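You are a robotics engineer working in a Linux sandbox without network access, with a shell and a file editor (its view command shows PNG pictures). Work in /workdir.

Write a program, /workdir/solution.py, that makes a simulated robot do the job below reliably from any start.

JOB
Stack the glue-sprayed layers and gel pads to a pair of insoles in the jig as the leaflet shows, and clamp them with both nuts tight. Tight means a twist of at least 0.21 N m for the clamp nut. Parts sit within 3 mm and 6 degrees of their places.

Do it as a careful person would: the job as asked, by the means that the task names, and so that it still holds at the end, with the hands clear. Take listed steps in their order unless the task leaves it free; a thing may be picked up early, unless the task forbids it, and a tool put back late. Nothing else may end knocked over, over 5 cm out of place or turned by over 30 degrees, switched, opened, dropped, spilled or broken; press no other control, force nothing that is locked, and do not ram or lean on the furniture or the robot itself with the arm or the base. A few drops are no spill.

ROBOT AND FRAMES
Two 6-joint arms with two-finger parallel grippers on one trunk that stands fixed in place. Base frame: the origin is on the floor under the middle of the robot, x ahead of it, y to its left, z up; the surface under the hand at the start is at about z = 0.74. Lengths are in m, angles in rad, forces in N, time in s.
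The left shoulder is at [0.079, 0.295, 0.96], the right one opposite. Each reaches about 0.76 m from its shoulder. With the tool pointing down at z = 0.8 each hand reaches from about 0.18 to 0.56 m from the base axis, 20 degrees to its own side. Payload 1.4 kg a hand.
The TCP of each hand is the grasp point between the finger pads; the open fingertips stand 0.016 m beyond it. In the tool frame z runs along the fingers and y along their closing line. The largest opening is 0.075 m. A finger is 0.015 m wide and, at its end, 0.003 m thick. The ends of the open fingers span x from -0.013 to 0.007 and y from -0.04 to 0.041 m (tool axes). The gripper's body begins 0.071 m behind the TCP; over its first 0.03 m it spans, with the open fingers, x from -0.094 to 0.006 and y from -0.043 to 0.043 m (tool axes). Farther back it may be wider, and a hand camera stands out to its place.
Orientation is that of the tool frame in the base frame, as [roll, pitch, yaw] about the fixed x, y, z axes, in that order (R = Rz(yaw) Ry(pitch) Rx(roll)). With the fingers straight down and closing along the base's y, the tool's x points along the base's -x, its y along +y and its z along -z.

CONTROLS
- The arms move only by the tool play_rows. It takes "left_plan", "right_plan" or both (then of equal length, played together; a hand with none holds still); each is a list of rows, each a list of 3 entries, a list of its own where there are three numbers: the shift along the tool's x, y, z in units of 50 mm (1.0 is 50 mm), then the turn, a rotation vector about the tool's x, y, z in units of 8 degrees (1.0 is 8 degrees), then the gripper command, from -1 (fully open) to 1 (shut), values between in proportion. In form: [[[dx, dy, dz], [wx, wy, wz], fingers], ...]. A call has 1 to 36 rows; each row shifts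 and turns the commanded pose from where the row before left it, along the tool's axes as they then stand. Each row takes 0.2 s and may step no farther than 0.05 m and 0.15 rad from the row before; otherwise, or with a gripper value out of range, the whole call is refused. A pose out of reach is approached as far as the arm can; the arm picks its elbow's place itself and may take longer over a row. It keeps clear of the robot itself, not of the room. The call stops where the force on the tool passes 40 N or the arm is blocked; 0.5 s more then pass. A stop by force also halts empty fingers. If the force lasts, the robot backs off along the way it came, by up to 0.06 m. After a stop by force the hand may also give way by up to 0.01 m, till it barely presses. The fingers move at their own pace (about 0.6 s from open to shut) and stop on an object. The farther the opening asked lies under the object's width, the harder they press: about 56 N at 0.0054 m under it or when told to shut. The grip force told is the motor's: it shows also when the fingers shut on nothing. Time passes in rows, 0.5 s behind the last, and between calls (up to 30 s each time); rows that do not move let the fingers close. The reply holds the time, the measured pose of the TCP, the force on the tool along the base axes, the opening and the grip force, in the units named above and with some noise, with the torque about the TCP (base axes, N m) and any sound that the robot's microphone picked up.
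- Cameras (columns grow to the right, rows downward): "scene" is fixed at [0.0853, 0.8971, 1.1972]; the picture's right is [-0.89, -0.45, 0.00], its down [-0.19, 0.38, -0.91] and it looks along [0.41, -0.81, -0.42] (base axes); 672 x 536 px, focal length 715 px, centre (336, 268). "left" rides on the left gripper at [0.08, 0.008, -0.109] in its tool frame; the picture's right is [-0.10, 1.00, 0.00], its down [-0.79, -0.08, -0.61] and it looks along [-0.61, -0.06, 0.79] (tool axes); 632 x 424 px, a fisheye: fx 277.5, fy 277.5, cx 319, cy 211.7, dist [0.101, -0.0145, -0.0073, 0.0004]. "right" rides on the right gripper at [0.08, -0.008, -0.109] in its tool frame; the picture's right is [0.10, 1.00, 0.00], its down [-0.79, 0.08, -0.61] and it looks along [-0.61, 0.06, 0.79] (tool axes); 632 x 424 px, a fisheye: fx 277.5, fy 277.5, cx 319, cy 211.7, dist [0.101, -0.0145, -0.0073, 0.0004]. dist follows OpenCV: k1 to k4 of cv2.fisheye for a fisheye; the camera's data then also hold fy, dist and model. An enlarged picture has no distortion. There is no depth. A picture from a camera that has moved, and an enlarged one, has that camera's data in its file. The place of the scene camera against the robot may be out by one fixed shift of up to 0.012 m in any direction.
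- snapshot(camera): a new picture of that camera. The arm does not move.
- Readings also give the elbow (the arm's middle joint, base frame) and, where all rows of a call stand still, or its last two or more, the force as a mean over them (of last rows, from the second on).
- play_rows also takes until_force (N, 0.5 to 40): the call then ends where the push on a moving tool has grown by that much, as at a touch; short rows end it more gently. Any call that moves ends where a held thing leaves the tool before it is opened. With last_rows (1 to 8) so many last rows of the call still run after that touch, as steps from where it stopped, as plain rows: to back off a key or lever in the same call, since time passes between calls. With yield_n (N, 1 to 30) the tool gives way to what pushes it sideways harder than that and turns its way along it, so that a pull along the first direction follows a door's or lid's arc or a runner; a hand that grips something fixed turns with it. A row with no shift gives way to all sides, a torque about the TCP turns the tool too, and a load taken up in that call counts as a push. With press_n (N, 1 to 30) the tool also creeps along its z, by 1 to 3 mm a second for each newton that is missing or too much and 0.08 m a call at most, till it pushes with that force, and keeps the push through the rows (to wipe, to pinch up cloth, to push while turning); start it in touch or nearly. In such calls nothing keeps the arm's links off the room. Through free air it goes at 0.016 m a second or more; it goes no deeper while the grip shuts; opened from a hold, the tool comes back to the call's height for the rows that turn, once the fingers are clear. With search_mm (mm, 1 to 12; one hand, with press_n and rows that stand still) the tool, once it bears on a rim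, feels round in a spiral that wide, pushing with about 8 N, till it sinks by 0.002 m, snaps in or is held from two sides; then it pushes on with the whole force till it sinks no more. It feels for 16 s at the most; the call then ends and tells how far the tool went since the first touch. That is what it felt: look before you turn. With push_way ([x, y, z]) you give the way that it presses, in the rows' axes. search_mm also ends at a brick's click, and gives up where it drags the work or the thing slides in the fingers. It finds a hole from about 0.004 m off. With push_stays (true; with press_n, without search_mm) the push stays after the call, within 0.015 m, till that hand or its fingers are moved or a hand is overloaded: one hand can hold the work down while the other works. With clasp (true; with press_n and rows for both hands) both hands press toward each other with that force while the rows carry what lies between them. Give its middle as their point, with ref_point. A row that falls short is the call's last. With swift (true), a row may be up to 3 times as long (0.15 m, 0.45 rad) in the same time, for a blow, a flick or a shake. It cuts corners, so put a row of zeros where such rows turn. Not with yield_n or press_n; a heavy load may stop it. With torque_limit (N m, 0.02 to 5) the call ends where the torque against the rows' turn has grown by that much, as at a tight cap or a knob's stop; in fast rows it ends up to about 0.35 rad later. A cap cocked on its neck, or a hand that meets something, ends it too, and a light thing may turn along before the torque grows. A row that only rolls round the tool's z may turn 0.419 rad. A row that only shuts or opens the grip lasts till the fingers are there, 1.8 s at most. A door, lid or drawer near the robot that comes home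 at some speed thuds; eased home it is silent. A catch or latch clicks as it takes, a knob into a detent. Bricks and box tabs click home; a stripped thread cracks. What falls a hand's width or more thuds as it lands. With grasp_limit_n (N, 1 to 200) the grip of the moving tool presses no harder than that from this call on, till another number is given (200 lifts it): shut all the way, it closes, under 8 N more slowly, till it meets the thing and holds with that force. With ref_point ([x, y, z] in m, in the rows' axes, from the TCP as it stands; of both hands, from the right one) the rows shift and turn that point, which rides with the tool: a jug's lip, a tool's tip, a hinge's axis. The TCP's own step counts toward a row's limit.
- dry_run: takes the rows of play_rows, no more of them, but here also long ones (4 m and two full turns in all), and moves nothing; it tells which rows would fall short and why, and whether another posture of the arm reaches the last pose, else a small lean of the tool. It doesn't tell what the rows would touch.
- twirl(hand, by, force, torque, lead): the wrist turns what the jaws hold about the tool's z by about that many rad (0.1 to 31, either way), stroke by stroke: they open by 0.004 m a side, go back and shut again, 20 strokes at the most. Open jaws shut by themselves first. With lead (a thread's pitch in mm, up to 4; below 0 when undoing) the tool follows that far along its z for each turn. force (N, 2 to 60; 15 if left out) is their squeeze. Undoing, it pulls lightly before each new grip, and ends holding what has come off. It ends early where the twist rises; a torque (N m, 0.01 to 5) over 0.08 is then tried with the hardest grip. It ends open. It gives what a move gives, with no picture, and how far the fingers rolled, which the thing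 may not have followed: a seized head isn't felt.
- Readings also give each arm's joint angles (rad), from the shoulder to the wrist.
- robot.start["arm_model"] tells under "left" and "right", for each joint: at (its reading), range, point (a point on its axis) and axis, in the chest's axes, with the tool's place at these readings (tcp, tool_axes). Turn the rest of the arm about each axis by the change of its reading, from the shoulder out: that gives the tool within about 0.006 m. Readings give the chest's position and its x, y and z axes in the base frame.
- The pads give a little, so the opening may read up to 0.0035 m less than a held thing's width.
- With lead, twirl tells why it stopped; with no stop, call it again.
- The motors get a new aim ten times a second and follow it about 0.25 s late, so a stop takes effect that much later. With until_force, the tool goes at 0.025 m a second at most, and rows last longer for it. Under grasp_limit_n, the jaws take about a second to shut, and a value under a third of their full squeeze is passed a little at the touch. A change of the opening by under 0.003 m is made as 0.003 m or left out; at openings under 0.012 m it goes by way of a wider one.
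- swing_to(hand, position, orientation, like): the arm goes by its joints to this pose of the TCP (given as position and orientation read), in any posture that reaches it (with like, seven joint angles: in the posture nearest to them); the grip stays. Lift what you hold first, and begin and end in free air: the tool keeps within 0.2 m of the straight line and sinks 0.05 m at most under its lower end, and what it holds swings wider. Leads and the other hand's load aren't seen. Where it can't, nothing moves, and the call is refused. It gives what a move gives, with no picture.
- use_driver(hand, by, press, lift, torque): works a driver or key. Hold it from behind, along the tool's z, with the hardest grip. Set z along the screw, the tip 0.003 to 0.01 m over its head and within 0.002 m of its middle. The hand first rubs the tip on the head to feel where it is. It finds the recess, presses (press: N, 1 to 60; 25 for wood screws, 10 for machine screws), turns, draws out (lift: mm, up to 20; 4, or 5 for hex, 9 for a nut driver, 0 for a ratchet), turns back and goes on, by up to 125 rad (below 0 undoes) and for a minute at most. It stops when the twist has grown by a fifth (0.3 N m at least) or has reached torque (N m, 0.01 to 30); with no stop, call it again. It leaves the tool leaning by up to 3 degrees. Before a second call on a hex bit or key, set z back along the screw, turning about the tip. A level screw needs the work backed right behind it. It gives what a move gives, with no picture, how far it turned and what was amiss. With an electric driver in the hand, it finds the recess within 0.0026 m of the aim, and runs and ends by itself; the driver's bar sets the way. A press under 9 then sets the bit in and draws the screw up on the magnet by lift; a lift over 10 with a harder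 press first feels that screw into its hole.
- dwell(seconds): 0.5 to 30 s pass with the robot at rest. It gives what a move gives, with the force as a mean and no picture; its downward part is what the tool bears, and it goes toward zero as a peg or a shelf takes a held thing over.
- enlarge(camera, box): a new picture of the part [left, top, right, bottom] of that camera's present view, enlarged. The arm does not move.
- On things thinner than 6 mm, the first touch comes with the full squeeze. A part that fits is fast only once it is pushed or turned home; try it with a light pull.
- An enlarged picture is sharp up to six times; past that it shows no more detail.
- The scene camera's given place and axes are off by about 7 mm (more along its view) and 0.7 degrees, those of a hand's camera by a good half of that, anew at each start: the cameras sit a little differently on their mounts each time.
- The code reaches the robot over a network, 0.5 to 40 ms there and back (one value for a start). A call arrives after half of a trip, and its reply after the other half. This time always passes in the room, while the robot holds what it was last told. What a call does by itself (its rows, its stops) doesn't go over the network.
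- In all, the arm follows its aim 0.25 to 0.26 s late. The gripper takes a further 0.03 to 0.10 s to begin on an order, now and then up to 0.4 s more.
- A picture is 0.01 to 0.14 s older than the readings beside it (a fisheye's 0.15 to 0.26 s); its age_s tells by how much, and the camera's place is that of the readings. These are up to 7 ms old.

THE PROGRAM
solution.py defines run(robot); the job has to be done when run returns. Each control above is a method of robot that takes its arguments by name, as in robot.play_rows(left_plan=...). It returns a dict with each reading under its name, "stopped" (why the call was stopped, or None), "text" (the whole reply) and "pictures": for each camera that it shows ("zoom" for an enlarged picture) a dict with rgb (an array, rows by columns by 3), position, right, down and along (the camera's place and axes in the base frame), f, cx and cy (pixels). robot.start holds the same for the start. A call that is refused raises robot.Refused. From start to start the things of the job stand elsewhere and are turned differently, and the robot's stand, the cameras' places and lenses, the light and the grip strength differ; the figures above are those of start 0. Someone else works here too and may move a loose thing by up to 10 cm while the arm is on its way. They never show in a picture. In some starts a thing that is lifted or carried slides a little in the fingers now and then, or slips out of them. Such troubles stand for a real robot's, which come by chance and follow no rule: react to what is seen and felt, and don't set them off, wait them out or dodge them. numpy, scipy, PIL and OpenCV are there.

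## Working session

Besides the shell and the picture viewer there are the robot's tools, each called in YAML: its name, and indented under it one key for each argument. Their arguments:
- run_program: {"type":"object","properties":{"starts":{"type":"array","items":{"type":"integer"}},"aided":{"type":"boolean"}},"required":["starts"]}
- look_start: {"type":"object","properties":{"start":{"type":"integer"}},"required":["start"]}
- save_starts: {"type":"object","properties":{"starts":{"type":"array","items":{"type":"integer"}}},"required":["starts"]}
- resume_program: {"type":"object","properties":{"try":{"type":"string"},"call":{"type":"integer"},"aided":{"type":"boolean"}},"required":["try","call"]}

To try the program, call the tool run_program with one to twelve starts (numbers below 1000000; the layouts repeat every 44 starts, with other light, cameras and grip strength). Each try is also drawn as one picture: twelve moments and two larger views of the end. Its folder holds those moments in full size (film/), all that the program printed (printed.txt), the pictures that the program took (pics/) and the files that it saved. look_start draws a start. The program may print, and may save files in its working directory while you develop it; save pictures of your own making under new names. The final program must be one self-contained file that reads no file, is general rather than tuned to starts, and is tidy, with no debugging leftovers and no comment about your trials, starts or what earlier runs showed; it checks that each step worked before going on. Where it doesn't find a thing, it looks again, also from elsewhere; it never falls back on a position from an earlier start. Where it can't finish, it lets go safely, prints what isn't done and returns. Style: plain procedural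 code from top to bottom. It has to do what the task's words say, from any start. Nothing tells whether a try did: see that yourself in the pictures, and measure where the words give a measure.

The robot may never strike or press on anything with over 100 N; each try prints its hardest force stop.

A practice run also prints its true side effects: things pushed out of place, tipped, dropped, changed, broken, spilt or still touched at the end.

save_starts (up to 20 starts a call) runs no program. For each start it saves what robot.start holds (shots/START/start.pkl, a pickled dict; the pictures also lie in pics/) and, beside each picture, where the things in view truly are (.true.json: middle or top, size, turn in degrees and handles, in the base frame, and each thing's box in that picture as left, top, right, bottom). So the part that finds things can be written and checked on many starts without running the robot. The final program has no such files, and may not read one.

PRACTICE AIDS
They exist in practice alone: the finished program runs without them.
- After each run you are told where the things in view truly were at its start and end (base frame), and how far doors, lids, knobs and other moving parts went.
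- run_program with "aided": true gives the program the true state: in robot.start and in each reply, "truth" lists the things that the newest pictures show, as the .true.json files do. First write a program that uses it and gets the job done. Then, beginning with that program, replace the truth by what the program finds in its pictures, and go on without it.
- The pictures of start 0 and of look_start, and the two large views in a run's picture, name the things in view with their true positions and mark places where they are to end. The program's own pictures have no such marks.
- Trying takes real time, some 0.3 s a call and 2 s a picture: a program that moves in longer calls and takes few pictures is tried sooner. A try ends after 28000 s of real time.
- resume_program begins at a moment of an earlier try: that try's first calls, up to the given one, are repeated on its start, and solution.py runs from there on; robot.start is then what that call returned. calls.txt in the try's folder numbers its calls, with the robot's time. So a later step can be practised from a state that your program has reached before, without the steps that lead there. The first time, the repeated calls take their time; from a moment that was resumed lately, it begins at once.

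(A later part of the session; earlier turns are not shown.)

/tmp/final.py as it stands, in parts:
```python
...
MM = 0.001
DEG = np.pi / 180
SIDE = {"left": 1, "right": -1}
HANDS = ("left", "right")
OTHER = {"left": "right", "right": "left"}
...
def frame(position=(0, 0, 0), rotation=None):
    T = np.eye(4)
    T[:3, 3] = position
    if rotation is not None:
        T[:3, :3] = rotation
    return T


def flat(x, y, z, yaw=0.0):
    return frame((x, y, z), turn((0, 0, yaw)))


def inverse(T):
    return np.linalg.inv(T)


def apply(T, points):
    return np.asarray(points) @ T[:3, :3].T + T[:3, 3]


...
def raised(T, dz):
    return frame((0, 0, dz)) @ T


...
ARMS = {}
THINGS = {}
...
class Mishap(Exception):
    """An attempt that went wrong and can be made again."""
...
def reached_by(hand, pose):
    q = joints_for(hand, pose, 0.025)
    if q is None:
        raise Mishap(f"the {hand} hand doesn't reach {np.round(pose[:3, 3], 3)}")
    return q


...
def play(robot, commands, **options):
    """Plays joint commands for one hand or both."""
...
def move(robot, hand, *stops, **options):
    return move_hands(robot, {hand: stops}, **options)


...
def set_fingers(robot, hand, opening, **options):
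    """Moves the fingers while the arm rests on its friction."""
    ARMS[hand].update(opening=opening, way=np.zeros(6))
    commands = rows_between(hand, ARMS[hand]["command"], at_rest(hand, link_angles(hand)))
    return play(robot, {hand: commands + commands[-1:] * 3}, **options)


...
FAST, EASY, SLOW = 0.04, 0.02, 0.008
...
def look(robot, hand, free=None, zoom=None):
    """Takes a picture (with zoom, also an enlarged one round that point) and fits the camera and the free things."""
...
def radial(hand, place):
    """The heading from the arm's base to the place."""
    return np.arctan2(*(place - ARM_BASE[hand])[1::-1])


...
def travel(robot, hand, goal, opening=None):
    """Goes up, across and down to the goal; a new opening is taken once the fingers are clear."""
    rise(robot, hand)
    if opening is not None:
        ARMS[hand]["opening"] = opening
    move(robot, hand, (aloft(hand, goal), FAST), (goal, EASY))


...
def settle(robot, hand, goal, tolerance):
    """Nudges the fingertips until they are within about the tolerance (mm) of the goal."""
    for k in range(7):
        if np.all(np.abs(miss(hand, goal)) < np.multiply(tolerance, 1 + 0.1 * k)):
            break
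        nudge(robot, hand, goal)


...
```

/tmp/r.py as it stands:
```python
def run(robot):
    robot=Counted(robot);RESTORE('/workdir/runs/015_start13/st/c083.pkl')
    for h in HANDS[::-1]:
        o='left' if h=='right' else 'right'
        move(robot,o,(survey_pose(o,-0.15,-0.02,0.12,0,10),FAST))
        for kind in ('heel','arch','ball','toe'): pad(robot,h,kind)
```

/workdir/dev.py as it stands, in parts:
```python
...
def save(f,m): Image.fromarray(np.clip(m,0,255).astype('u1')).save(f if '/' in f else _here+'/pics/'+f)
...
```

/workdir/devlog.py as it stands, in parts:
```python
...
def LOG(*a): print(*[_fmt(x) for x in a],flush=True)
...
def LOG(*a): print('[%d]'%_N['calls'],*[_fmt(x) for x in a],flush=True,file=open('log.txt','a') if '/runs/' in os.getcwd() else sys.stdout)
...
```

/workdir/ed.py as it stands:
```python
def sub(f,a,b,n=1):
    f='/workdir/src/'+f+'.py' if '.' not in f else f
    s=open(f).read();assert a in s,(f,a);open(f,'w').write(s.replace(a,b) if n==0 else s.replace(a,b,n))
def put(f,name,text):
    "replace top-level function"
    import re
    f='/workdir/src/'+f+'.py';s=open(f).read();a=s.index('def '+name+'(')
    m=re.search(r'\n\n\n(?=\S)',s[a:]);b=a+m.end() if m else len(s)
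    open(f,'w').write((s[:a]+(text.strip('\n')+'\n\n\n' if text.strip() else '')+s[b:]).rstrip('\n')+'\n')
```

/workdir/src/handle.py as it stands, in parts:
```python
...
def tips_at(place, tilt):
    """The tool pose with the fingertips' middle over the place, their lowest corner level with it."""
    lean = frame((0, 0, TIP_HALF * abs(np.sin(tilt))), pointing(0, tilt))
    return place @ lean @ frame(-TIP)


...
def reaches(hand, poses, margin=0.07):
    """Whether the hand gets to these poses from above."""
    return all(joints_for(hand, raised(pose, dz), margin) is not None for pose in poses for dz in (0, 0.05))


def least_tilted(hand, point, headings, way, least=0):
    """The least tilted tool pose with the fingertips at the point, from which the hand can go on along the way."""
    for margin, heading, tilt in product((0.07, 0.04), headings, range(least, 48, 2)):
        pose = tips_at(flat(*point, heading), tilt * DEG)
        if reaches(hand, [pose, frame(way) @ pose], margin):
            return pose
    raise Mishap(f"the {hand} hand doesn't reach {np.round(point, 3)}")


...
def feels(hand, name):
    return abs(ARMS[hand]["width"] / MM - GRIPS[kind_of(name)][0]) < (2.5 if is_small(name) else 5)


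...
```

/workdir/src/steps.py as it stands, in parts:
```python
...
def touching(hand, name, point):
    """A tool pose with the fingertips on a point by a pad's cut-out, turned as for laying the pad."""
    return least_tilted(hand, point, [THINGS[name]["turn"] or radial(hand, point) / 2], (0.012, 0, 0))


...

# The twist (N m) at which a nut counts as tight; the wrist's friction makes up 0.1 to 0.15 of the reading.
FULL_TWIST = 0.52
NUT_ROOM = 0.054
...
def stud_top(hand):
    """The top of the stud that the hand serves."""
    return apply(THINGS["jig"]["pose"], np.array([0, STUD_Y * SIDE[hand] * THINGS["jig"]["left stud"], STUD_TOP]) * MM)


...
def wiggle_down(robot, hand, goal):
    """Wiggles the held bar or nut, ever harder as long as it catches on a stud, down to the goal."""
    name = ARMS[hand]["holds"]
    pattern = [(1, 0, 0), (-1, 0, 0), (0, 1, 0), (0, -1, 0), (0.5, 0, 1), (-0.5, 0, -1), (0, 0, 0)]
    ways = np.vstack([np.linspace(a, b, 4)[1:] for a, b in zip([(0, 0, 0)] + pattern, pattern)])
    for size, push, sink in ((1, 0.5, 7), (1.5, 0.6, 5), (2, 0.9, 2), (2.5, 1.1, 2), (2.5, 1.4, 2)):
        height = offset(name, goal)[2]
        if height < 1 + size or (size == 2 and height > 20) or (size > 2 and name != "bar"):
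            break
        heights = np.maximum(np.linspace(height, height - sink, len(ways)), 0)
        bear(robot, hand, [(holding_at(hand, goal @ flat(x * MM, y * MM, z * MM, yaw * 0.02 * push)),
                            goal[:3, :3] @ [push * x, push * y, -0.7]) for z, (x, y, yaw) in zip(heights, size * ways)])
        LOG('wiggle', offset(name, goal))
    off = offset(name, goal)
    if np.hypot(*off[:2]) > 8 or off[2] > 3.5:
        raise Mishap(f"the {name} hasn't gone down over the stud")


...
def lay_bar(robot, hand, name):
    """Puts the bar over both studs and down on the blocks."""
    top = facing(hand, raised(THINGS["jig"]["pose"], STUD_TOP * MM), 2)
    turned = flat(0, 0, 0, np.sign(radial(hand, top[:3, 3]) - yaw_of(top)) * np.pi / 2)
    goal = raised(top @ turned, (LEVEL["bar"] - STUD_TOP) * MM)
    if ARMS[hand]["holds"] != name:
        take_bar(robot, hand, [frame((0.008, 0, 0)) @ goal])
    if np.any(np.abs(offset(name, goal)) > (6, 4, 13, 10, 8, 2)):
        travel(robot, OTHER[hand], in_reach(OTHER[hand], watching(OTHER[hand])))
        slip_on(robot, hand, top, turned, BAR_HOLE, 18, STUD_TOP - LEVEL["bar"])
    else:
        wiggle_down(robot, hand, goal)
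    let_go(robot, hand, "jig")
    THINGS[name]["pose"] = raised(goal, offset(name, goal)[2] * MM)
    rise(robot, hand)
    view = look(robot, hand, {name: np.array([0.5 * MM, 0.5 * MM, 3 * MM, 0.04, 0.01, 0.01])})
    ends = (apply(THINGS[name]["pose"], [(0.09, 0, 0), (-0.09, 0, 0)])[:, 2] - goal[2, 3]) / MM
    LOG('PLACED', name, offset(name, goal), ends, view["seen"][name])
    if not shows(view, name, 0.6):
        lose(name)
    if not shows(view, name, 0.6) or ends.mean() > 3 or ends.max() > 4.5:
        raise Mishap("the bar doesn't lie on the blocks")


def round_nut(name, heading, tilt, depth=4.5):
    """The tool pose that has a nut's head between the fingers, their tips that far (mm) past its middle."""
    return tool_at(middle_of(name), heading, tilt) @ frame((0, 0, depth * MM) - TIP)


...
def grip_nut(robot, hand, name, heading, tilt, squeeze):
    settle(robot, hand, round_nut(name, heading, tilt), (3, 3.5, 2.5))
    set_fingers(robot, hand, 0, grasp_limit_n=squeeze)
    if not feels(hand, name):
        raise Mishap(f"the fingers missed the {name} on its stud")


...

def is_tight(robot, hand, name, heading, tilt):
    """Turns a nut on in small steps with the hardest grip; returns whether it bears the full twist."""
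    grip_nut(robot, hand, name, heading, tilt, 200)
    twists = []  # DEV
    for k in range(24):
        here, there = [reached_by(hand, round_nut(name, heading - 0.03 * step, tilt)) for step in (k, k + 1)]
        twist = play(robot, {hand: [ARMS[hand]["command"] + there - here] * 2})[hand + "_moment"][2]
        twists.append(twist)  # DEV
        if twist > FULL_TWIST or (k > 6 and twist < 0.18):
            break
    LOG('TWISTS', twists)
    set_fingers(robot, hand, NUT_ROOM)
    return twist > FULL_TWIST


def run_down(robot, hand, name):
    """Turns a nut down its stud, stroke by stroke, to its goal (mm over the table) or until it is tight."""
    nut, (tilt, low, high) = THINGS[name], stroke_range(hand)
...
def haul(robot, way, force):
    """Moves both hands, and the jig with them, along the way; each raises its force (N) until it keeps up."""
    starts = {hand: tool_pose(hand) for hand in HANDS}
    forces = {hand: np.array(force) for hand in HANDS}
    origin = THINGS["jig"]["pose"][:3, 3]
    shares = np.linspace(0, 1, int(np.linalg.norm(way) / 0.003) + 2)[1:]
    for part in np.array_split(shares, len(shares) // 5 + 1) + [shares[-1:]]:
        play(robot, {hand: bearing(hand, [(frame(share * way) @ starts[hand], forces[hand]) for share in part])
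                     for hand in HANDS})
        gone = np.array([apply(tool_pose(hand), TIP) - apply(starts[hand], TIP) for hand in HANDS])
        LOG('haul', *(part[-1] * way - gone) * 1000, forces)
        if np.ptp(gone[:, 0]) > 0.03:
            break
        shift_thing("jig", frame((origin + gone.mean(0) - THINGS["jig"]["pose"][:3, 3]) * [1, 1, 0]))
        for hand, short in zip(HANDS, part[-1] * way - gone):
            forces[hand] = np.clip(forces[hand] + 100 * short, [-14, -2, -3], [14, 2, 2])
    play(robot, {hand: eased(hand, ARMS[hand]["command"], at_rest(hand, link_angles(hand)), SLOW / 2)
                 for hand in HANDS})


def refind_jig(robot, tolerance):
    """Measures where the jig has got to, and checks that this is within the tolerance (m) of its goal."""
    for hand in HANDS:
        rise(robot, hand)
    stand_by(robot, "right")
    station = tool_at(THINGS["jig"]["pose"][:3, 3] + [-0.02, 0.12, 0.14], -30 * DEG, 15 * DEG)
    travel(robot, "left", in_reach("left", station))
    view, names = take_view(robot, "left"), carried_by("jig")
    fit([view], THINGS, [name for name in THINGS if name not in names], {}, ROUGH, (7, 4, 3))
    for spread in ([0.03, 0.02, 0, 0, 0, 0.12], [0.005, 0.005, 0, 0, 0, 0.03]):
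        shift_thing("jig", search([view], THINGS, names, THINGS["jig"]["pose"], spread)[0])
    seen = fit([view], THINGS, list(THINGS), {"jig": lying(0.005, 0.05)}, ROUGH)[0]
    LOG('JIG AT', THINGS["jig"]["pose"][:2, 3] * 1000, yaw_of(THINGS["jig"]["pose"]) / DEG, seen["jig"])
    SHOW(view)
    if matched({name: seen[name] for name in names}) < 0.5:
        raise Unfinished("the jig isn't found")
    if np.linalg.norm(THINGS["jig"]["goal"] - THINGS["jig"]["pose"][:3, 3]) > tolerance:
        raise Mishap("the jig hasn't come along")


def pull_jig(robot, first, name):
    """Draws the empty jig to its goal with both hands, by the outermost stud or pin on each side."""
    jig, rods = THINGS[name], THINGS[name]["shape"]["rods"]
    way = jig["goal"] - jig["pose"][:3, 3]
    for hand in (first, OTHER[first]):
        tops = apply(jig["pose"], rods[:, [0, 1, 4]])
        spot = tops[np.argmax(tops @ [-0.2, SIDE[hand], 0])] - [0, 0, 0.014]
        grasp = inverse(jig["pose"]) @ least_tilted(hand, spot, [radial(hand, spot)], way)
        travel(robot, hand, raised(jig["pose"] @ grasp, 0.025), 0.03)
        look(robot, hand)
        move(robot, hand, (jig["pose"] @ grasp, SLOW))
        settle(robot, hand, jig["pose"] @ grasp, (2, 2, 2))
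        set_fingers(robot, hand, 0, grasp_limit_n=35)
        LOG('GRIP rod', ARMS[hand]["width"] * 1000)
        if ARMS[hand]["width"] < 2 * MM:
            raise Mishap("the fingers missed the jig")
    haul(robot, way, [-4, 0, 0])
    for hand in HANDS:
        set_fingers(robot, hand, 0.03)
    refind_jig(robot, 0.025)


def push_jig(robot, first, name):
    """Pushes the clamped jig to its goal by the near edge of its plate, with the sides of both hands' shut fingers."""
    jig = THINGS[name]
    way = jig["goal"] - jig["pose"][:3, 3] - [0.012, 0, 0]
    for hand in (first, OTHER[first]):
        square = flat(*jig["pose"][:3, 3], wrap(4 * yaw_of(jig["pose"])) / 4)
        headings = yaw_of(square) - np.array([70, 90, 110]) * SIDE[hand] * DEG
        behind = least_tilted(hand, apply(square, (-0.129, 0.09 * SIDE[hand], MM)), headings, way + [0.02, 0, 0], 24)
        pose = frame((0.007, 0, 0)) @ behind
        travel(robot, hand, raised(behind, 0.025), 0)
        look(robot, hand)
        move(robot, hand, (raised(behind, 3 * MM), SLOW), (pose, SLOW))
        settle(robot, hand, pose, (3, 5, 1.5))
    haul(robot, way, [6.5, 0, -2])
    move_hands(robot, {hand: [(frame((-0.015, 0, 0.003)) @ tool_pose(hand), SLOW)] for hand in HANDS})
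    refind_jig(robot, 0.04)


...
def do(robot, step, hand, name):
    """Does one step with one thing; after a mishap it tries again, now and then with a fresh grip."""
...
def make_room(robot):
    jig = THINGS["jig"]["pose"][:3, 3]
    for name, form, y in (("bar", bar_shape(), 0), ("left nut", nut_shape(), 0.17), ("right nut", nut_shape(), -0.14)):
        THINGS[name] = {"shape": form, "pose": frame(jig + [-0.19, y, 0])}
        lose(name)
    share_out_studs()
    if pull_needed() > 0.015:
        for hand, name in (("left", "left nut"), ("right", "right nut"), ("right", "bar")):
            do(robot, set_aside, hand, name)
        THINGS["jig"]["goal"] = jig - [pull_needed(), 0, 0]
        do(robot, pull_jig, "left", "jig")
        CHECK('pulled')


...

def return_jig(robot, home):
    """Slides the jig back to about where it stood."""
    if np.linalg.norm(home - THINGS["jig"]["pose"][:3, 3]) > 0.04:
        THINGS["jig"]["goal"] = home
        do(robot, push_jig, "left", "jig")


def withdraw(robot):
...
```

View /workdir/runs/058_start64/film.png

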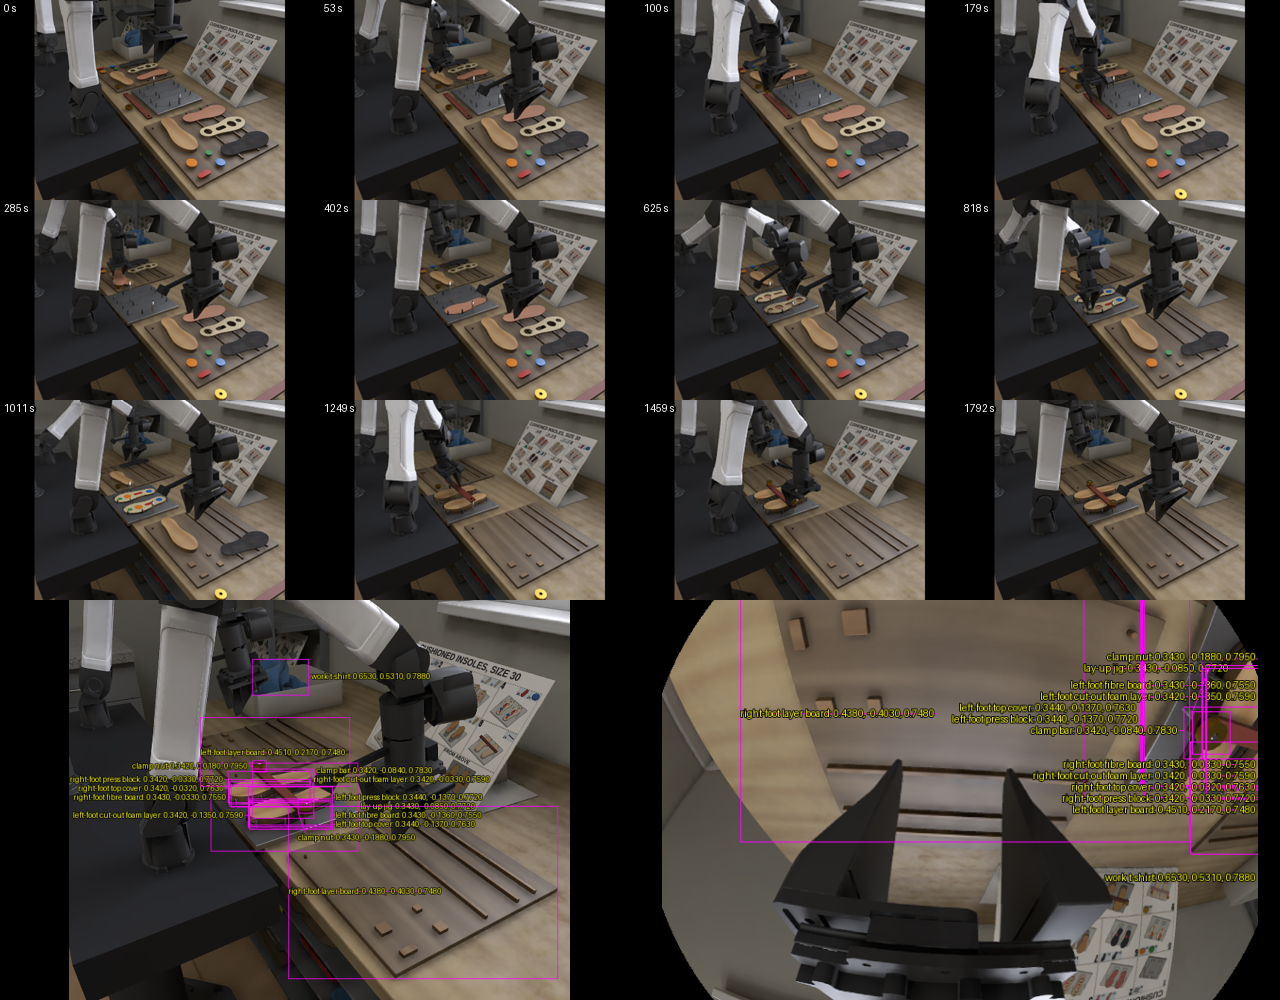

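```bash
cd /workdir && for r in runs/058_* runs/050_start60 runs/048_start16; do echo $r $(grep "JIG AT" $r/log.txt | cut -d' ' -f4-6 | tr '\n' ' '); done; python - <<'E'
import json,glob,re
rows=[]
for f in sorted(glob.glob('shots/*/pics/*scene*.true.json')):
    d=json.load(open(f)); n=int(f.split('/')[1])
    items=d if isinstance(d,list) else d.get('things',d)
    for t in items:
        if 'jig' in str(t.get('name','')):
            rows.append((n,t))
for n,t in sorted(rows,key=lambda r:r[0]):
    print(n,{k:v for k,v in t.items() if k not in('name','box','size','handles')})
E
```

```text
runs/058_start34
runs/058_start35 [461 67.9] 2.44 [498 68.2] 3.17
runs/058_start36 [475 -46.3] -3.34 [570 -46.4] -1.85
runs/058_start37 [458 -86.3] 1.46 [565 -80.7] 3.49
runs/058_start38 [498 -102] -3.24 [594 -104] -1.82
runs/058_start39 [498 -25.3] 2.95 [597 -23.6] 2.59
runs/058_start40 [451 -91.5] -1.22
runs/058_start41 [493 -35.2] 3.12 [541 -32.5] 3.04
runs/058_start42 [503 11.0] -1.18 [560 11.1] 0.74
runs/058_start43 [480 56.1] -1.53 [524 53.2] -1.02
runs/058_start54 [505 7.5] -1.82
runs/058_start64 [350 -88.2] -176.98
runs/050_start60 [402 4.0] -94.76
runs/048_start16 [407 1.8] -95.96
0 {'centre': [0.545, 0.06, 0.772], 'yaw': -90.0, 'tilt': 0, 'foot_top_z': [0.74, 0.803]}
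1 {'centre': [0.595, 0.01, 0.772], 'yaw': -90.0, 'tilt': 0, 'foot_top_z': [0.74, 0.803]}
2 {'centre': [0.595, 0.01, 0.772], 'yaw': -90.0, 'tilt': 0, 'foot_top_z': [0.74, 0.803]}
3 {'centre': [0.545, 0.06, 0.772], 'yaw': -90.0, 'tilt': 0, 'foot_top_z': [0.74, 0.803]}
4 {'centre': [0.545, 0.01, 0.772], 'yaw': -90.0, 'tilt': 0, 'foot_top_z': [0.74, 0.803]}
5 {'centre': [0.595, 0.01, 0.772], 'yaw': -90.0, 'tilt': 0, 'foot_top_z': [0.74, 0.803]}
6 {'centre': [0.595, -0.09, 0.772], 'yaw': -90.0, 'tilt': 0, 'foot_top_z': [0.74, 0.803]}
7 {'centre': [0.595, 0.01, 0.772], 'yaw': -90.0, 'tilt': 0, 'foot_top_z': [0.74, 0.803]}
8 {'centre': [0.545, 0.06, 0.772], 'yaw': -90.0, 'tilt': 0, 'foot_top_z': [0.74, 0.803]}
9 {'centre': [0.595, 0.01, 0.772], 'yaw': -90.0, 'tilt': 0, 'foot_top_z': [0.74, 0.803]}
10 {'centre': [0.545, 0.01, 0.772], 'yaw': -90.0, 'tilt': 0, 'foot_top_z': [0.74, 0.803]}
11 {'centre': [0.545, 0.06, 0.772], 'yaw': -90.0, 'tilt': 0, 'foot_top_z': [0.74, 0.803]}
12 {'centre': [0.595, -0.04, 0.772], 'yaw': -90.0, 'tilt': 0, 'foot_top_z': [0.74, 0.803]}
13 {'centre': [0.495, 0.01, 0.772], 'yaw': -90.0, 'tilt': 0, 'foot_top_z': [0.74, 0.803]}
14 {'centre': [0.595, 0.01, 0.772], 'yaw': -90.0, 'tilt': 0, 'foot_top_z': [0.74, 0.803]}
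15 {'centre': [0.495, 0.01, 0.772], 'yaw': -90.0, 'tilt': 0, 'foot_top_z': [0.74, 0.803]}
16 {'centre': [0.576, 0.01, 0.772], 'yaw': 176.0, 'tilt': 0, 'foot_top_z': [0.74, 0.803]}
17 {'centre': [0.645, -0.04, 0.772], 'yaw': -90.0, 'tilt': 0, 'foot_top_z': [0.74, 0.803]}
18 {'centre': [0.645, -0.04, 0.772], 'yaw': -90.0, 'tilt': 0, 'foot_top_z': [0.74, 0.803]}
19 {'centre': [0.645, -0.04, 0.772], 'yaw': -90.0, 'tilt': 0, 'foot_top_z': [0.74, 0.803]}
20 {'centre': [0.465, -0.09, 0.772], 'yaw': 91.0, 'tilt': 0, 'foot_top_z': [0.74, 0.803]}
21 {'centre': [0.545, 0.06, 0.772], 'yaw': -90.0, 'tilt': 0, 'foot_top_z': [0.74, 0.803]}
22 {'centre': [0.595, 0.01, 0.772], 'yaw': -90.0, 'tilt': 0, 'foot_top_z': [0.74, 0.803]}
23 {'centre': [0.545, 0.06, 0.772], 'yaw': -90.0, 'tilt': 0, 'foot_top_z': [0.74, 0.803]}
24 {'centre': [0.595, 0.01, 0.772], 'yaw': -90.0, 'tilt': 0, 'foot_top_z': [0.74, 0.803]}
25 {'centre': [0.595, 0.01, 0.772], 'yaw': -90.0, 'tilt': 0, 'foot_top_z': [0.74, 0.803]}
26 {'centre': [0.645, -0.04, 0.772], 'yaw': -90.0, 'tilt': 0, 'foot_top_z': [0.74, 0.803]}
27 {'centre': [0.595, -0.09, 0.772], 'yaw': -90.0, 'tilt': 0, 'foot_top_z': [0.74, 0.803]}
28 {'centre': [0.545, 0.06, 0.772], 'yaw': -90.0, 'tilt': 0, 'foot_top_z': [0.74, 0.803]}
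29 {'centre': [0.595, 0.01, 0.772], 'yaw': -90.0, 'tilt': 0, 'foot_top_z': [0.74, 0.803]}
30 {'centre': [0.545, 0.06, 0.772], 'yaw': -90.0, 'tilt': 0, 'foot_top_z': [0.74, 0.803]}
31 {'centre': [0.595, 0.01, 0.772], 'yaw': -90.0, 'tilt': 0, 'foot_top_z': [0.74, 0.803]}
32 {'centre': [0.595, 0.01, 0.772], 'yaw': -90.0, 'tilt': 0, 'foot_top_z': [0.74, 0.803]}
33 {'centre': [0.645, -0.04, 0.772], 'yaw': -90.0, 'tilt': 0, 'foot_top_z': [0.74, 0.803]}
```

```bash
cd /workdir && cat exp/p1.py exp/r.py devlog.py ed.py; ls runs/058_start64/st | tail; tail -5 runs/058_start64/calls.txt | cut -c1-200
```

```text
def run(robot):
    st=robot.start;p=np.array(st['left_position'])
    import glob
    best=None
    for f in ['050_start66/st/c777.pkl','050_start61/st/c937.pkl','050_start60/st/c916.pkl','049_start20/st/c910.pkl']:
        RESTORE('/workdir/runs/'+f);d=sum(np.linalg.norm(forward(h,ARMS[h]['joints'])[0][:3,3]-st[h+'_position']) for h in HANDS)
        if best is None or d<best[0]: best=(d,f)
    import glob
    RESTORE(sorted(glob.glob('/workdir/runs/'+best[1].split('/')[0]+'/st/c*'))[0]);home=THINGS['jig']['pose'][:3,3]
    robot=RESUME(robot,best[1]);LOG('resume',best)
    try: return_jig(robot,home)
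    except Exception as e: LOG('failed',repr(e))
    withdraw(robot)
_run=run
def run(robot):
    _run(Counted(robot));CHECK('end')
import pickle,os,sys
np.set_printoptions(precision=2,suppress=True,linewidth=190)
_T0=time.time()
def _fmt(a):
    if isinstance(a,list): return "("+" ".join(_fmt(x) for x in a)+")"
    if isinstance(a,np.ndarray) and a.ndim==1: return '['+' '.join('%.1f'%x if abs(x)<100 else '%.0f'%x for x in a)+']'
    if isinstance(a,dict): return ' '.join(f"{k.replace('left ','L').replace('right ','R')}:{_fmt(v)}" for k,v in a.items() if not (isinstance(v,tuple) and len(v)==2 and np.isscalar(v[0]) and v[0]==0))
    if isinstance(a,tuple): return '/'.join(_fmt(x) for x in a)
    if isinstance(a,(float,np.floating)): return '%.2f'%a
    return str(a)
def LOG(*a): print(*[_fmt(x) for x in a],flush=True)
_N={'calls':0,'clock':0}
def overlay(v,names=None,scale=1):
    m=cv2.resize((255*(v['rgb']/255)**0.75).astype('u1'),None,fx=scale,fy=scale,interpolation=cv2.INTER_CUBIC)
    fr=cv2.resize(v['free'],None,fx=scale,fy=scale,interpolation=cv2.INTER_NEAREST);m[fr==0,2]=np.clip(m[fr==0,2].astype(int)+30,0,255)
    for n,rows in visible_edges(v,THINGS,names or list(THINGS)).items():
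        for p in project(v,apply(THINGS[n]['pose'],rows[:,:3])):
            x,y=np.round((p+0.5)*scale-0.5).astype(int);k=1+(scale>1 or v['dist'] is None)
            m[y:y+k,x:x+k]=(0,255,0)
    return m
def _state():
    return ARMS,{n:{k:x for k,x in t.items() if k!='shape'} for n,t in THINGS.items()}
def SHOW(v):
    os.makedirs('st',exist_ok=True)
    pickle.dump((_state(),{k:x for k,x in v.items() if k not in('smooth','distances')}),open('st/v%03d.pkl'%_N['calls'],'wb'))
def CHECK(tag=''):
    os.makedirs('st',exist_ok=True)
    pickle.dump((_state(),None),open('st/c%03d.pkl'%_N['calls'],'wb'));LOG('=== checkpoint',tag,'clock',_N['clock'],'real %.0f cpu %.0f'%(time.time()-_T0,time.process_time()))
def _shape(n):
    if n=='jig': return jig_shape()
    if n=='bar': return bar_shape()
    if 'nut' in n: return nut_shape()
    s,k=n.split();return tray_shape(SIDE[s]) if k=='tray' else part_shape(k,SIDE[s])
def RESTORE(f):
    (a,t),v=pickle.load(open(f,'rb'));ARMS.clear();ARMS.update(a);THINGS.clear()
    for n in t: THINGS[n]={**t[n],'shape':_shape(n)}
    for x in THINGS.values():
        if np.ndim(x.get('taken from'))==1: x['taken from']=frame(x['taken from'])
    _N['calls']=int(os.path.basename(f)[1:-4])
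    if v: fr=v['free'];prepare(v);v['free']=fr
    return v
def LOG(*a): print('[%d]'%_N['calls'],*[_fmt(x) for x in a],flush=True,file=open('log.txt','a') if '/runs/' in os.getcwd() else sys.stdout)
class Counted:
    def __init__(s,r): s._r=r;s.start=r.start;s.Refused=r.Refused;s.spent={}
    def __getattr__(s,n):
        def f(**k):
            t=time.time();r=getattr(s._r,n)(**k);_N['calls']+=1;_N['clock']=r.get('clock',_N['clock'])
            a=s.spent.setdefault(n,[0,0]);a[0]+=1;a[1]+=time.time()-t
            odd=[l for l in r['text'].split('\n') if not l.startswith(('clock','left_','right_','chest','left joints','right joints')) and 'so far' not in l]
            if odd and n not in('snapshot','enlarge'): LOG('SAID',odd)
            if r.get('truth'): _N['truth']=r['truth']
            return r
        return f

def TRUTH(n):
    t=_N.get('truth')
    if not t: return
    if isinstance(t,dict): t=[x for v in t.values() for x in (v['things'] if isinstance(v,dict) else v)] if 'things' not in t else t['things']
    c=[x for x in t if kind_of(n) in x['name']]
    if c:
        x=min(c,key=lambda x:np.linalg.norm(np.array(x['centre'])-middle_of(n)));LOG('   truth',n,str(x['centre']),x.get('tilt'))
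def RESUME(robot,f):
    robot=Counted(robot);RESTORE('/workdir/runs/'+f);return robot
def sub(f,a,b,n=1):
    f='/workdir/src/'+f+'.py' if '.' not in f else f
    s=open(f).read();assert a in s,(f,a);open(f,'w').write(s.replace(a,b) if n==0 else s.replace(a,b,n))
def put(f,name,text):
    "replace top-level function"
    import re
    f='/workdir/src/'+f+'.py';s=open(f).read();a=s.index('def '+name+'(')
    m=re.search(r'\n\n\n(?=\S)',s[a:]);b=a+m.end() if m else len(s)
    open(f,'w').write((s[:a]+(text.strip('\n')+'\n\n\n' if text.strip() else '')+s[b:]).rstrip('\n')+'\n')
v842.pkl
v843.pkl
v846.pkl
v847.pkl
v853.pkl
v854.pkl
v866.pkl
v867.pkl
v870.pkl
v871.pkl
887 1787.8 s dwell
888 1789.4 s dwell
889 1790.1 s swing_to
890 1791.6 s dwell
891 1792.3 s swing_to
```

```bash
cd /workdir; ls runs/050_start60/film | tail -4; grep -n "JIG AT\|MISHAP\|UNFIN\|checkpoint" runs/050_start60/log.txt | tail -12 | cut -c1-160; ls runs/050_start60/st | grep "^c" | tail -4;  ls runs/058_start64/st | grep "^c" | tail -4; python - <<'E'
from PIL import Image
import glob
a=Image.open(sorted(glob.glob('runs/050_start60/film/*'))[-3]).convert('RGB')
b=Image.open(sorted(glob.glob('runs/058_start64/film/*'))[-3]).convert('RGB')
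m=Image.new('RGB',(a.width+b.width,a.height));m.paste(a,(0,0));m.paste(b,(a.width,0));m.save('pics/a.png');print(m.size)
E
```

```text
08_1003s.png
09_1182s.png
10_1455s.png
11_1747s.png
517:[557] === checkpoint right block clock 1114.00 real 1534 cpu 70
540:[579] === checkpoint bar clock 1162.10 real 1629 cpu 72
597:[654] === checkpoint left nut clock 1304.20 real 2129 cpu 76
670:[754] === checkpoint right nut clock 1475.60 real 2635 cpu 84
683:[770] === checkpoint left nut clock 1508.90 real 2735 cpu 85
707:[803] === checkpoint right nut clock 1564.30 real 2920 cpu 88
731:[833] === checkpoint left nut clock 1616.10 real 3093 cpu 92
745:[853] MISHAP the fingers missed the right nut on its stud
758:[873] === checkpoint right nut clock 1676.70 real 3233 cpu 96
773:[901] === checkpoint left nut clock 1715.00 real 3303 cpu 97
783:[916] === checkpoint right nut clock 1737.50 real 3336 cpu 98
785:[920] === checkpoint end clock 1746.80 real 3340 cpu 98
c873.pkl
c901.pkl
c916.pkl
c920.pkl
c837.pkl
c861.pkl
c876.pkl
c891.pkl
(1280, 400)
```

View /workdir/pics/a.png

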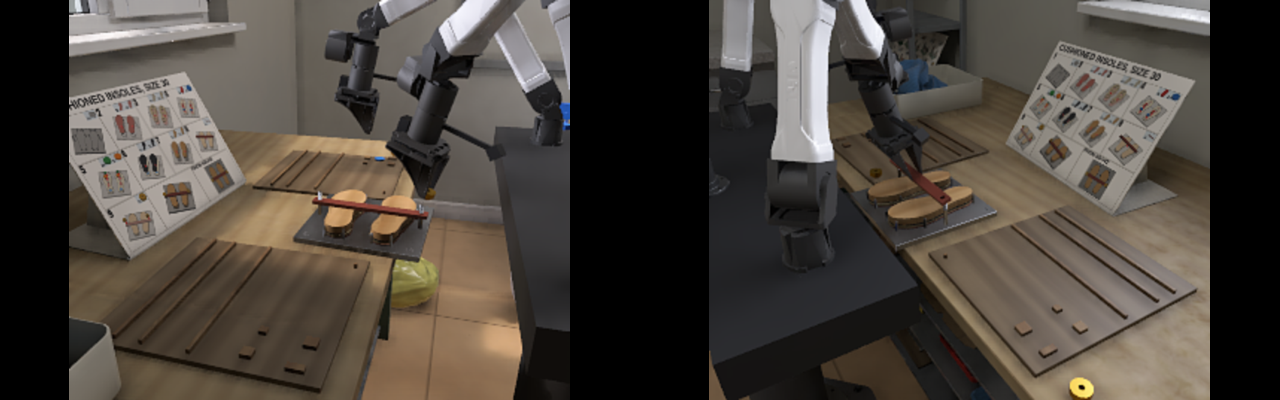

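```bash
cd /workdir && for s in 37 36 38; do echo $s; awk '/checkpoint (left|right) nut/{b=""} /haul|settled/{b=b $0 "\n"} END{printf b}' runs/058_start$s/log.txt | cut -c1-150; done; echo pull; grep haul runs/058_start64/log.txt | cut -c1-150; python - <<'E'
from PIL import Image
import glob
a=Image.open(sorted(glob.glob('runs/058_start37/film/*'))[-3]).convert('RGB')
b=Image.open(sorted(glob.glob('runs/058_start36/film/*'))[-3]).convert('RGB')
m=Image.new('RGB',(a.width+b.width,a.height));m.paste(a,(0,0));m.paste(b,(a.width,0));m.save('pics/a.png');print(m.size)
E
```

```text
37
[809] settled 0 [-2.7 -1.4 0.3]
[813] settled 0 [-0.0 -1.6 0.4]
[814] haul [13.7 0.8 -0.3] [16.5 -0.8 -0.3] left:[6.5 0.0 -2.0] right:[6.5 0.0 -2.0]
[815] haul [29.2 1.7 -0.6] [32.4 -0.9 -0.8] left:[7.9 0.1 -2.0] right:[8.2 -0.1 -2.0]
[816] haul [-13.7 -0.4 -4.1] [-12.9 -0.3 -4.9] left:[10.8 0.3 -2.1] right:[11.4 -0.2 -2.1]
[817] haul [-0.8 0.2 -3.6] [0.0 -0.4 -3.7] left:[9.4 0.2 -2.5] right:[10.1 -0.2 -2.6]
[818] haul [14.7 0.6 -3.6] [15.2 -0.6 -4.0] left:[9.3 0.2 -2.9] right:[10.1 -0.2 -3.0]
[819] haul [-23.6 -0.2 -3.1] [-26.3 -0.6 -6.2] left:[10.8 0.3 -3.0] right:[11.6 -0.3 -3.0]
[820] haul [-24.3 -1.0 -3.5] [-27.0 0.7 -5.9] left:[8.5 0.3 -3.0] right:[9.0 -0.4 -3.0]
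36
[735] settled 0 [-0.2 -0.7 -0.2]
[739] settled 0 [0.0 -0.2 0.8]
[740] haul [11.6 -1.3 -0.7] [15.9 0.4 -0.2] left:[6.5 0.0 -2.0] right:[6.5 0.0 -2.0]
[741] haul [27.3 -1.3 -1.0] [31.7 0.2 -0.5] left:[7.7 -0.1 -2.1] right:[8.1 0.0 -2.0]
[742] haul [-12.3 1.9 -4.2] [-11.4 3.3 -4.2] left:[10.4 -0.3 -2.2] right:[11.3 0.1 -2.1]
[743] haul [2.0 2.3 -3.2] [2.9 2.8 -3.3] left:[9.2 -0.1 -2.6] right:[10.1 0.4 -2.5]
[744] haul [14.5 1.9 -3.5] [15.1 2.7 -3.6] left:[9.4 0.2 -2.9] right:[10.4 0.7 -2.8]
[745] haul [-16.6 0.4 -4.0] [-16.4 0.5 -4.3] left:[10.8 0.4 -3.0] right:[11.9 0.9 -3.0]
[746] haul [-4.8 0.3 -3.3] [-4.7 0.0 -2.8] left:[9.1 0.4 -3.0] right:[10.3 1.0 -3.0]
[747] haul [-4.9 0.0 -3.2] [-4.7 0.1 -2.9] left:[8.7 0.4 -3.0] right:[9.8 1.0 -3.0]
38
[897] settled 0 [-0.0 -0.6 -0.4]
[901] settled 0 [0.8 0.2 0.3]
[902] haul [15.8 -1.4 0.6] [15.1 0.5 -0.6] left:[6.5 0.0 -2.0] right:[6.5 0.0 -2.0]
[903] haul [31.2 -1.7 0.3] [30.9 0.7 -1.0] left:[8.1 -0.1 -1.9] right:[8.0 0.0 -2.1]
[904] haul [46.9 -2.7 0.1] [46.8 0.5 -1.5] left:[11.2 -0.3 -1.9] right:[11.1 0.1 -2.2]
[905] haul [62.1 -3.5 -0.3] [60.7 1.1 -2.2] left:[14.0 -0.6 -1.9] right:[14.0 0.2 -2.3]
[906] haul [-23.0 2.4 -6.2] [-27.6 0.2 -8.6] left:[14.0 -0.9 -1.9] right:[14.0 0.3 -2.5]
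[907] haul [-82.6 1.0 -31.9] [-83.9 -1.4 -36.8] left:[11.7 -0.7 -2.6] right:[11.2 0.3 -3.0]
[908] haul [-37.9 -1.6 -14.1] [-33.1 2.9 -13.3] left:[3.4 -0.6 -3.0] right:[2.8 0.2 -3.0]
[909] haul [-20.7 0.7 -13.7] [-18.6 1.1 -12.9] left:[-0.4 -0.8 -3.0] right:[-0.5 0.5 -3.0]
[910] haul [-4.4 2.4 -13.4] [-5.1 0.1 -12.5] left:[-2.4 -0.7 -3.0] right:[-2.3 0.6 -3.0]
[911] haul [-4.5 2.9 -13.3] [-5.3 0.4 -12.2] left:[-2.9 -0.5 -3.0] right:[-2.8 0.6 -3.0]
pull
[98] haul [-10.4 0.1 -0.2] [-10.6 0.3 0.1] left:[-4.0 0.0 0.0] right:[-4.0 0.0 0.0]
[99] haul [-7.7 0.1 0.2] [-8.9 0.2 0.5] left:[-5.0 0.0 -0.0] right:[-5.1 0.0 0.0]
[100] haul [-3.0 -0.2 0.1] [-2.9 0.1 0.5] left:[-5.8 0.0 0.0] right:[-5.9 0.0 0.1]
[101] haul [-1.0 -0.3 0.1] [0.2 -0.0 0.8] left:[-6.1 0.0 0.0] right:[-6.2 0.1 0.1]
[102] haul [0.3 -0.5 -0.0] [3.3 0.1 0.9] left:[-6.2 -0.0 0.0] right:[-6.2 0.1 0.2]
[103] haul [-1.4 -0.6 0.3] [2.5 0.4 1.0] left:[-6.2 -0.1 0.0] right:[-5.9 0.1 0.3]
[104] haul [-1.2 -0.3 0.2] [3.1 0.4 1.1] left:[-6.3 -0.1 0.1] right:[-5.6 0.1 0.4]
[105] haul [-0.8 0.1 0.2] [3.0 0.9 0.9] left:[-6.4 -0.2 0.1] right:[-5.3 0.1 0.5]
[106] haul [-0.6 -0.1 0.2] [1.9 0.7 1.1] left:[-6.5 -0.2 0.1] right:[-5.0 0.2 0.6]
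[107] haul [-0.5 -0.1 0.2] [2.3 -0.0 1.1] left:[-6.6 -0.2 0.1] right:[-4.8 0.3 0.7]
(1280, 400)
```

View /workdir/pics/a.png

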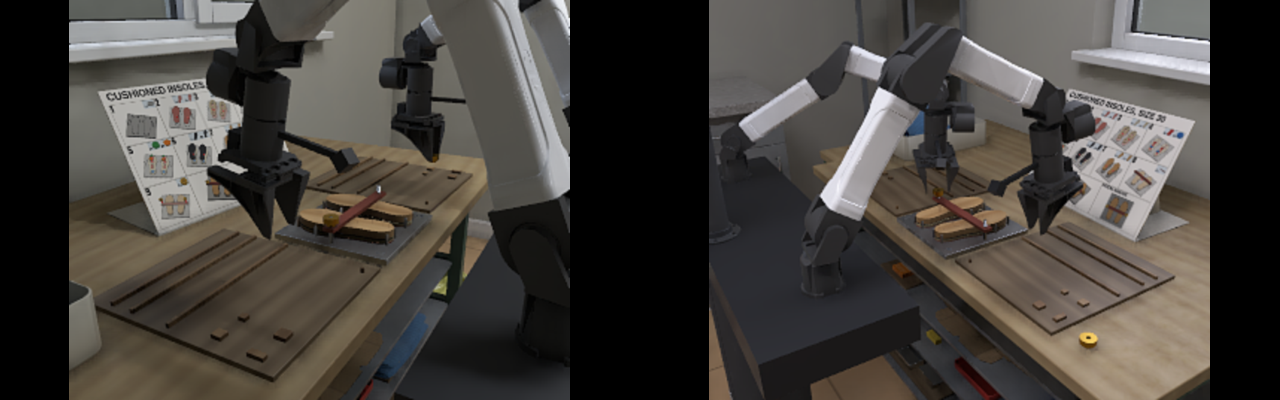

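```bash
cd /workdir && cat > /tmp/e.py <<'E'
from ed import *
put('steps','push_jig','')
put('steps','pull_jig','''
def jig_grasp(hand, goal):
    """The tool pose, in the jig's frame, for sliding it to the goal: on a nut, else on the outermost stud or pin."""
    jig = THINGS["jig"]
    if THINGS[hand + " nut"]["on"] == "jig":
        spot = stud_top(hand) + [0.004, 0, -0.013]
    else:
        tops = apply(jig["pose"], jig["shape"]["rods"][:, [0, 1, 4]])
        spot = tops[np.argmax(tops @ [-0.2, SIDE[hand], 0])] - [0, 0, 0.014]
    return inverse(jig["pose"]) @ least_tilted(hand, spot, radial(hand, spot), goal - jig["pose"][:3, 3])


def slide_jig(robot, first, name):
    """Slides the jig over the table to its goal with both hands."""
    jig, clamped = THINGS[name], THINGS["bar"]["on"] == name
    room = NUT_ROOM if clamped else 0.03
    for hand in (first, OTHER[first]):
        grasp = jig_grasp(hand, jig["goal"])
        travel(robot, hand, raised(jig["pose"] @ grasp, 0.025), room)
        look(robot, hand)
        move(robot, hand, (jig["pose"] @ grasp, SLOW))
        settle(robot, hand, jig["pose"] @ grasp, (2, 2, 2))
        set_fingers(robot, hand, 0, grasp_limit_n=35)
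        LOG('GRIP rod', ARMS[hand]["width"] * 1000, np.arccos(-grasp[2, 2]) / DEG)
        if not (feels(hand, "nut") if clamped else ARMS[hand]["width"] > 2 * MM):
            raise Mishap("the fingers missed the jig")
    try:
        haul(robot, jig["goal"] - jig["pose"][:3, 3], [6 if clamped else -4, 0, 0])
    except Mishap as mishap:
        print(f"The jig stopped short: {mishap}")
    for hand in HANDS:
        set_fingers(robot, hand, room)
    refind_jig(robot)
''')
sub('steps','''def refind_jig(robot, tolerance):
    """Measures where the jig has got to, and checks that this is within the tolerance (m) of its goal."""''','''def refind_jig(robot):
    """Measures where the jig has got to, and checks that this is near its goal."""''')
sub('steps','''[:3, 3]) > tolerance:
        raise Mishap("the jig hasn't''','''[:3, 3]) > 0.025:
        raise Mishap("the jig hasn't''')
sub('steps','do(robot, pull_jig,','do(robot, slide_jig,')
sub('steps','[-14, -2, -3], [14, 2, 2])','[-12, -2, -2], [12, 2, 2])')
sub('steps','least_tilted(hand, point, [THINGS[name]["turn"] or radial(hand, point) / 2], (0.012, 0, 0))','least_tilted(hand, point, THINGS[name]["turn"] or radial(hand, point) / 2, (0.012, 0, 0))')
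put('handle','least_tilted','''
def least_tilted(hand, point, heading, way):
    """The least tilted tool pose with the fingertips at the point, from which the hand can go on along the way."""
    for margin, tilt in product((0.07, 0.04), range(0, 58, 2)):
        pose = tips_at(flat(*point, heading), tilt * DEG)
        if reaches(hand, [pose, frame(way) @ pose], margin):
            return pose
    raise Mishap(f"the {hand} hand doesn't reach {np.round(point, 3)}")
''')
put('steps','return_jig','''
def return_jig(robot, home):
    """Slides the jig back to about where it stood."""
    if np.linalg.norm(home - THINGS["jig"]["pose"][:3, 3]) > 0.04:
        THINGS["jig"]["goal"] = home - [0.02, 0, 0]
        do(robot, slide_jig, "left", "jig")
''')
# bar thresholds
sub('steps','ends.mean() > 3 or ends.max() > 4.5','ends.mean() > 4.5 or ends.max() > 7')
sub('steps','if np.hypot(*off[:2]) > 8 or off[2] > 3.5:','if np.hypot(*off[:2]) > 8 or off[2] > (4.5 if name == "bar" else 3.5):')
# twist
sub('steps','''# The twist (N m) at which a nut counts as tight; the wrist's friction makes up 0.1 to 0.15 of the reading.
FULL_TWIST = 0.52''','''# The twist (N m) to which a nut is tightened, and the least that will do where the fingers keep slipping round it.
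# The wrist's friction makes up 0.1 to 0.15 of the reading.
FULL_TWIST, LEAST_TWIST = 0.52, 0.4''')
put('steps','is_tight','''
def is_tight(robot, hand, name, heading, tilt):
    """Turns a nut on in small steps with the hardest grip; returns whether it bears the twist."""
    nut, twists = THINGS[name], []
    wanted = nut.get("twist", FULL_TWIST)
    grip_nut(robot, hand, name, heading, tilt, 200)
    for k in range(24):
        here, there = [reached_by(hand, round_nut(name, heading - 0.03 * step, tilt)) for step in (k, k + 1)]
        twists.append(play(robot, {hand: [ARMS[hand]["command"] + there - here] * 2})[hand + "_moment"][2])
        if twists[-1] > FULL_TWIST or (k > 6 and twists[-1] < 0.18):
            break
    LOG('TWISTS', twists)
    set_fingers(robot, hand, NUT_ROOM)
    if LEAST_TWIST < max(twists) <= wanted:
        nut["twist"] = max(wanted - 0.04, LEAST_TWIST)
    return max(twists) > wanted
''')
E
PYTHONPATH=. python /tmp/e.py && grep -n "least_tilted\|studs_abreast" src/*.py; cat py.sh; ./py.sh mock.py "[0,3]" "[(0.545,0.06),(0.595,-0.09),(0.645,-0.04),(0.645,-0.1)]"; ./py.sh mock.py "[-179]" "[(0.465,-0.09)]";  ./py.sh mock.py "[-94]" "[(0.576,0.01),(0.55,0.01),(0.5,0.01)]"
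```

```text
src/handle.py:35:def least_tilted(hand, point, heading, way):
src/steps.py:122:    return least_tilted(hand, point, THINGS[name]["turn"] or radial(hand, point) / 2, (0.012, 0, 0))
src/steps.py:279:def studs_abreast():
src/steps.py:285:    if studs_abreast():
src/steps.py:630:    return inverse(jig["pose"]) @ least_tilted(hand, spot, radial(hand, spot), goal - jig["pose"][:3, 3])
src/steps.py:662:    return min(excess, 0.13 if studs_abreast() else 0.16, THINGS["jig"]["pose"][0, 3] - 0.35)
#!/bin/bash
cd /workdir; export OMP_NUM_THREADS=1 OPENBLAS_NUM_THREADS=1; PYTHONPATH=/workdir:$PYTHONPATH python "$@"
0.545 0.06 0 ok [   0. -113.   77.] [  8. -63. 127.] 
0.595 -0.09 0 ok [  12. -130.   60.] [  0. -80. 110.] 
0.645 -0.04 0 ok [ 24. -98.  47.] [  8. -76. 114.] 
0.645 -0.1 0 ok [ 32. -93.  27.] [  4. -83. 107.] 
0.545 0.06 3 ok [   0. -114.   76.] [  8. -63. 127.] 
0.595 -0.09 3 ok [  12. -131.   59.] [  0. -80. 110.] 
0.645 -0.04 3 ok [  20. -103.   47.] [  8. -76. 114.] 
0.645 -0.1 3 ok [ 36. -98.  32.] [  4. -83. 107.] 
0.465 -0.09 -179 ok [   0. -140.   50.] [  0. -75. 115.] 
0.576 0.01 -94 ok [ 40. -98.  32.] [  0. -44. 146.] 
0.55 0.01 -94 ok [  32. -104.   36.] [  0. -41. 149.] 
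0.5 0.01 -94 ok [  12. -132.   58.] [  0. -36. 154.] 
```

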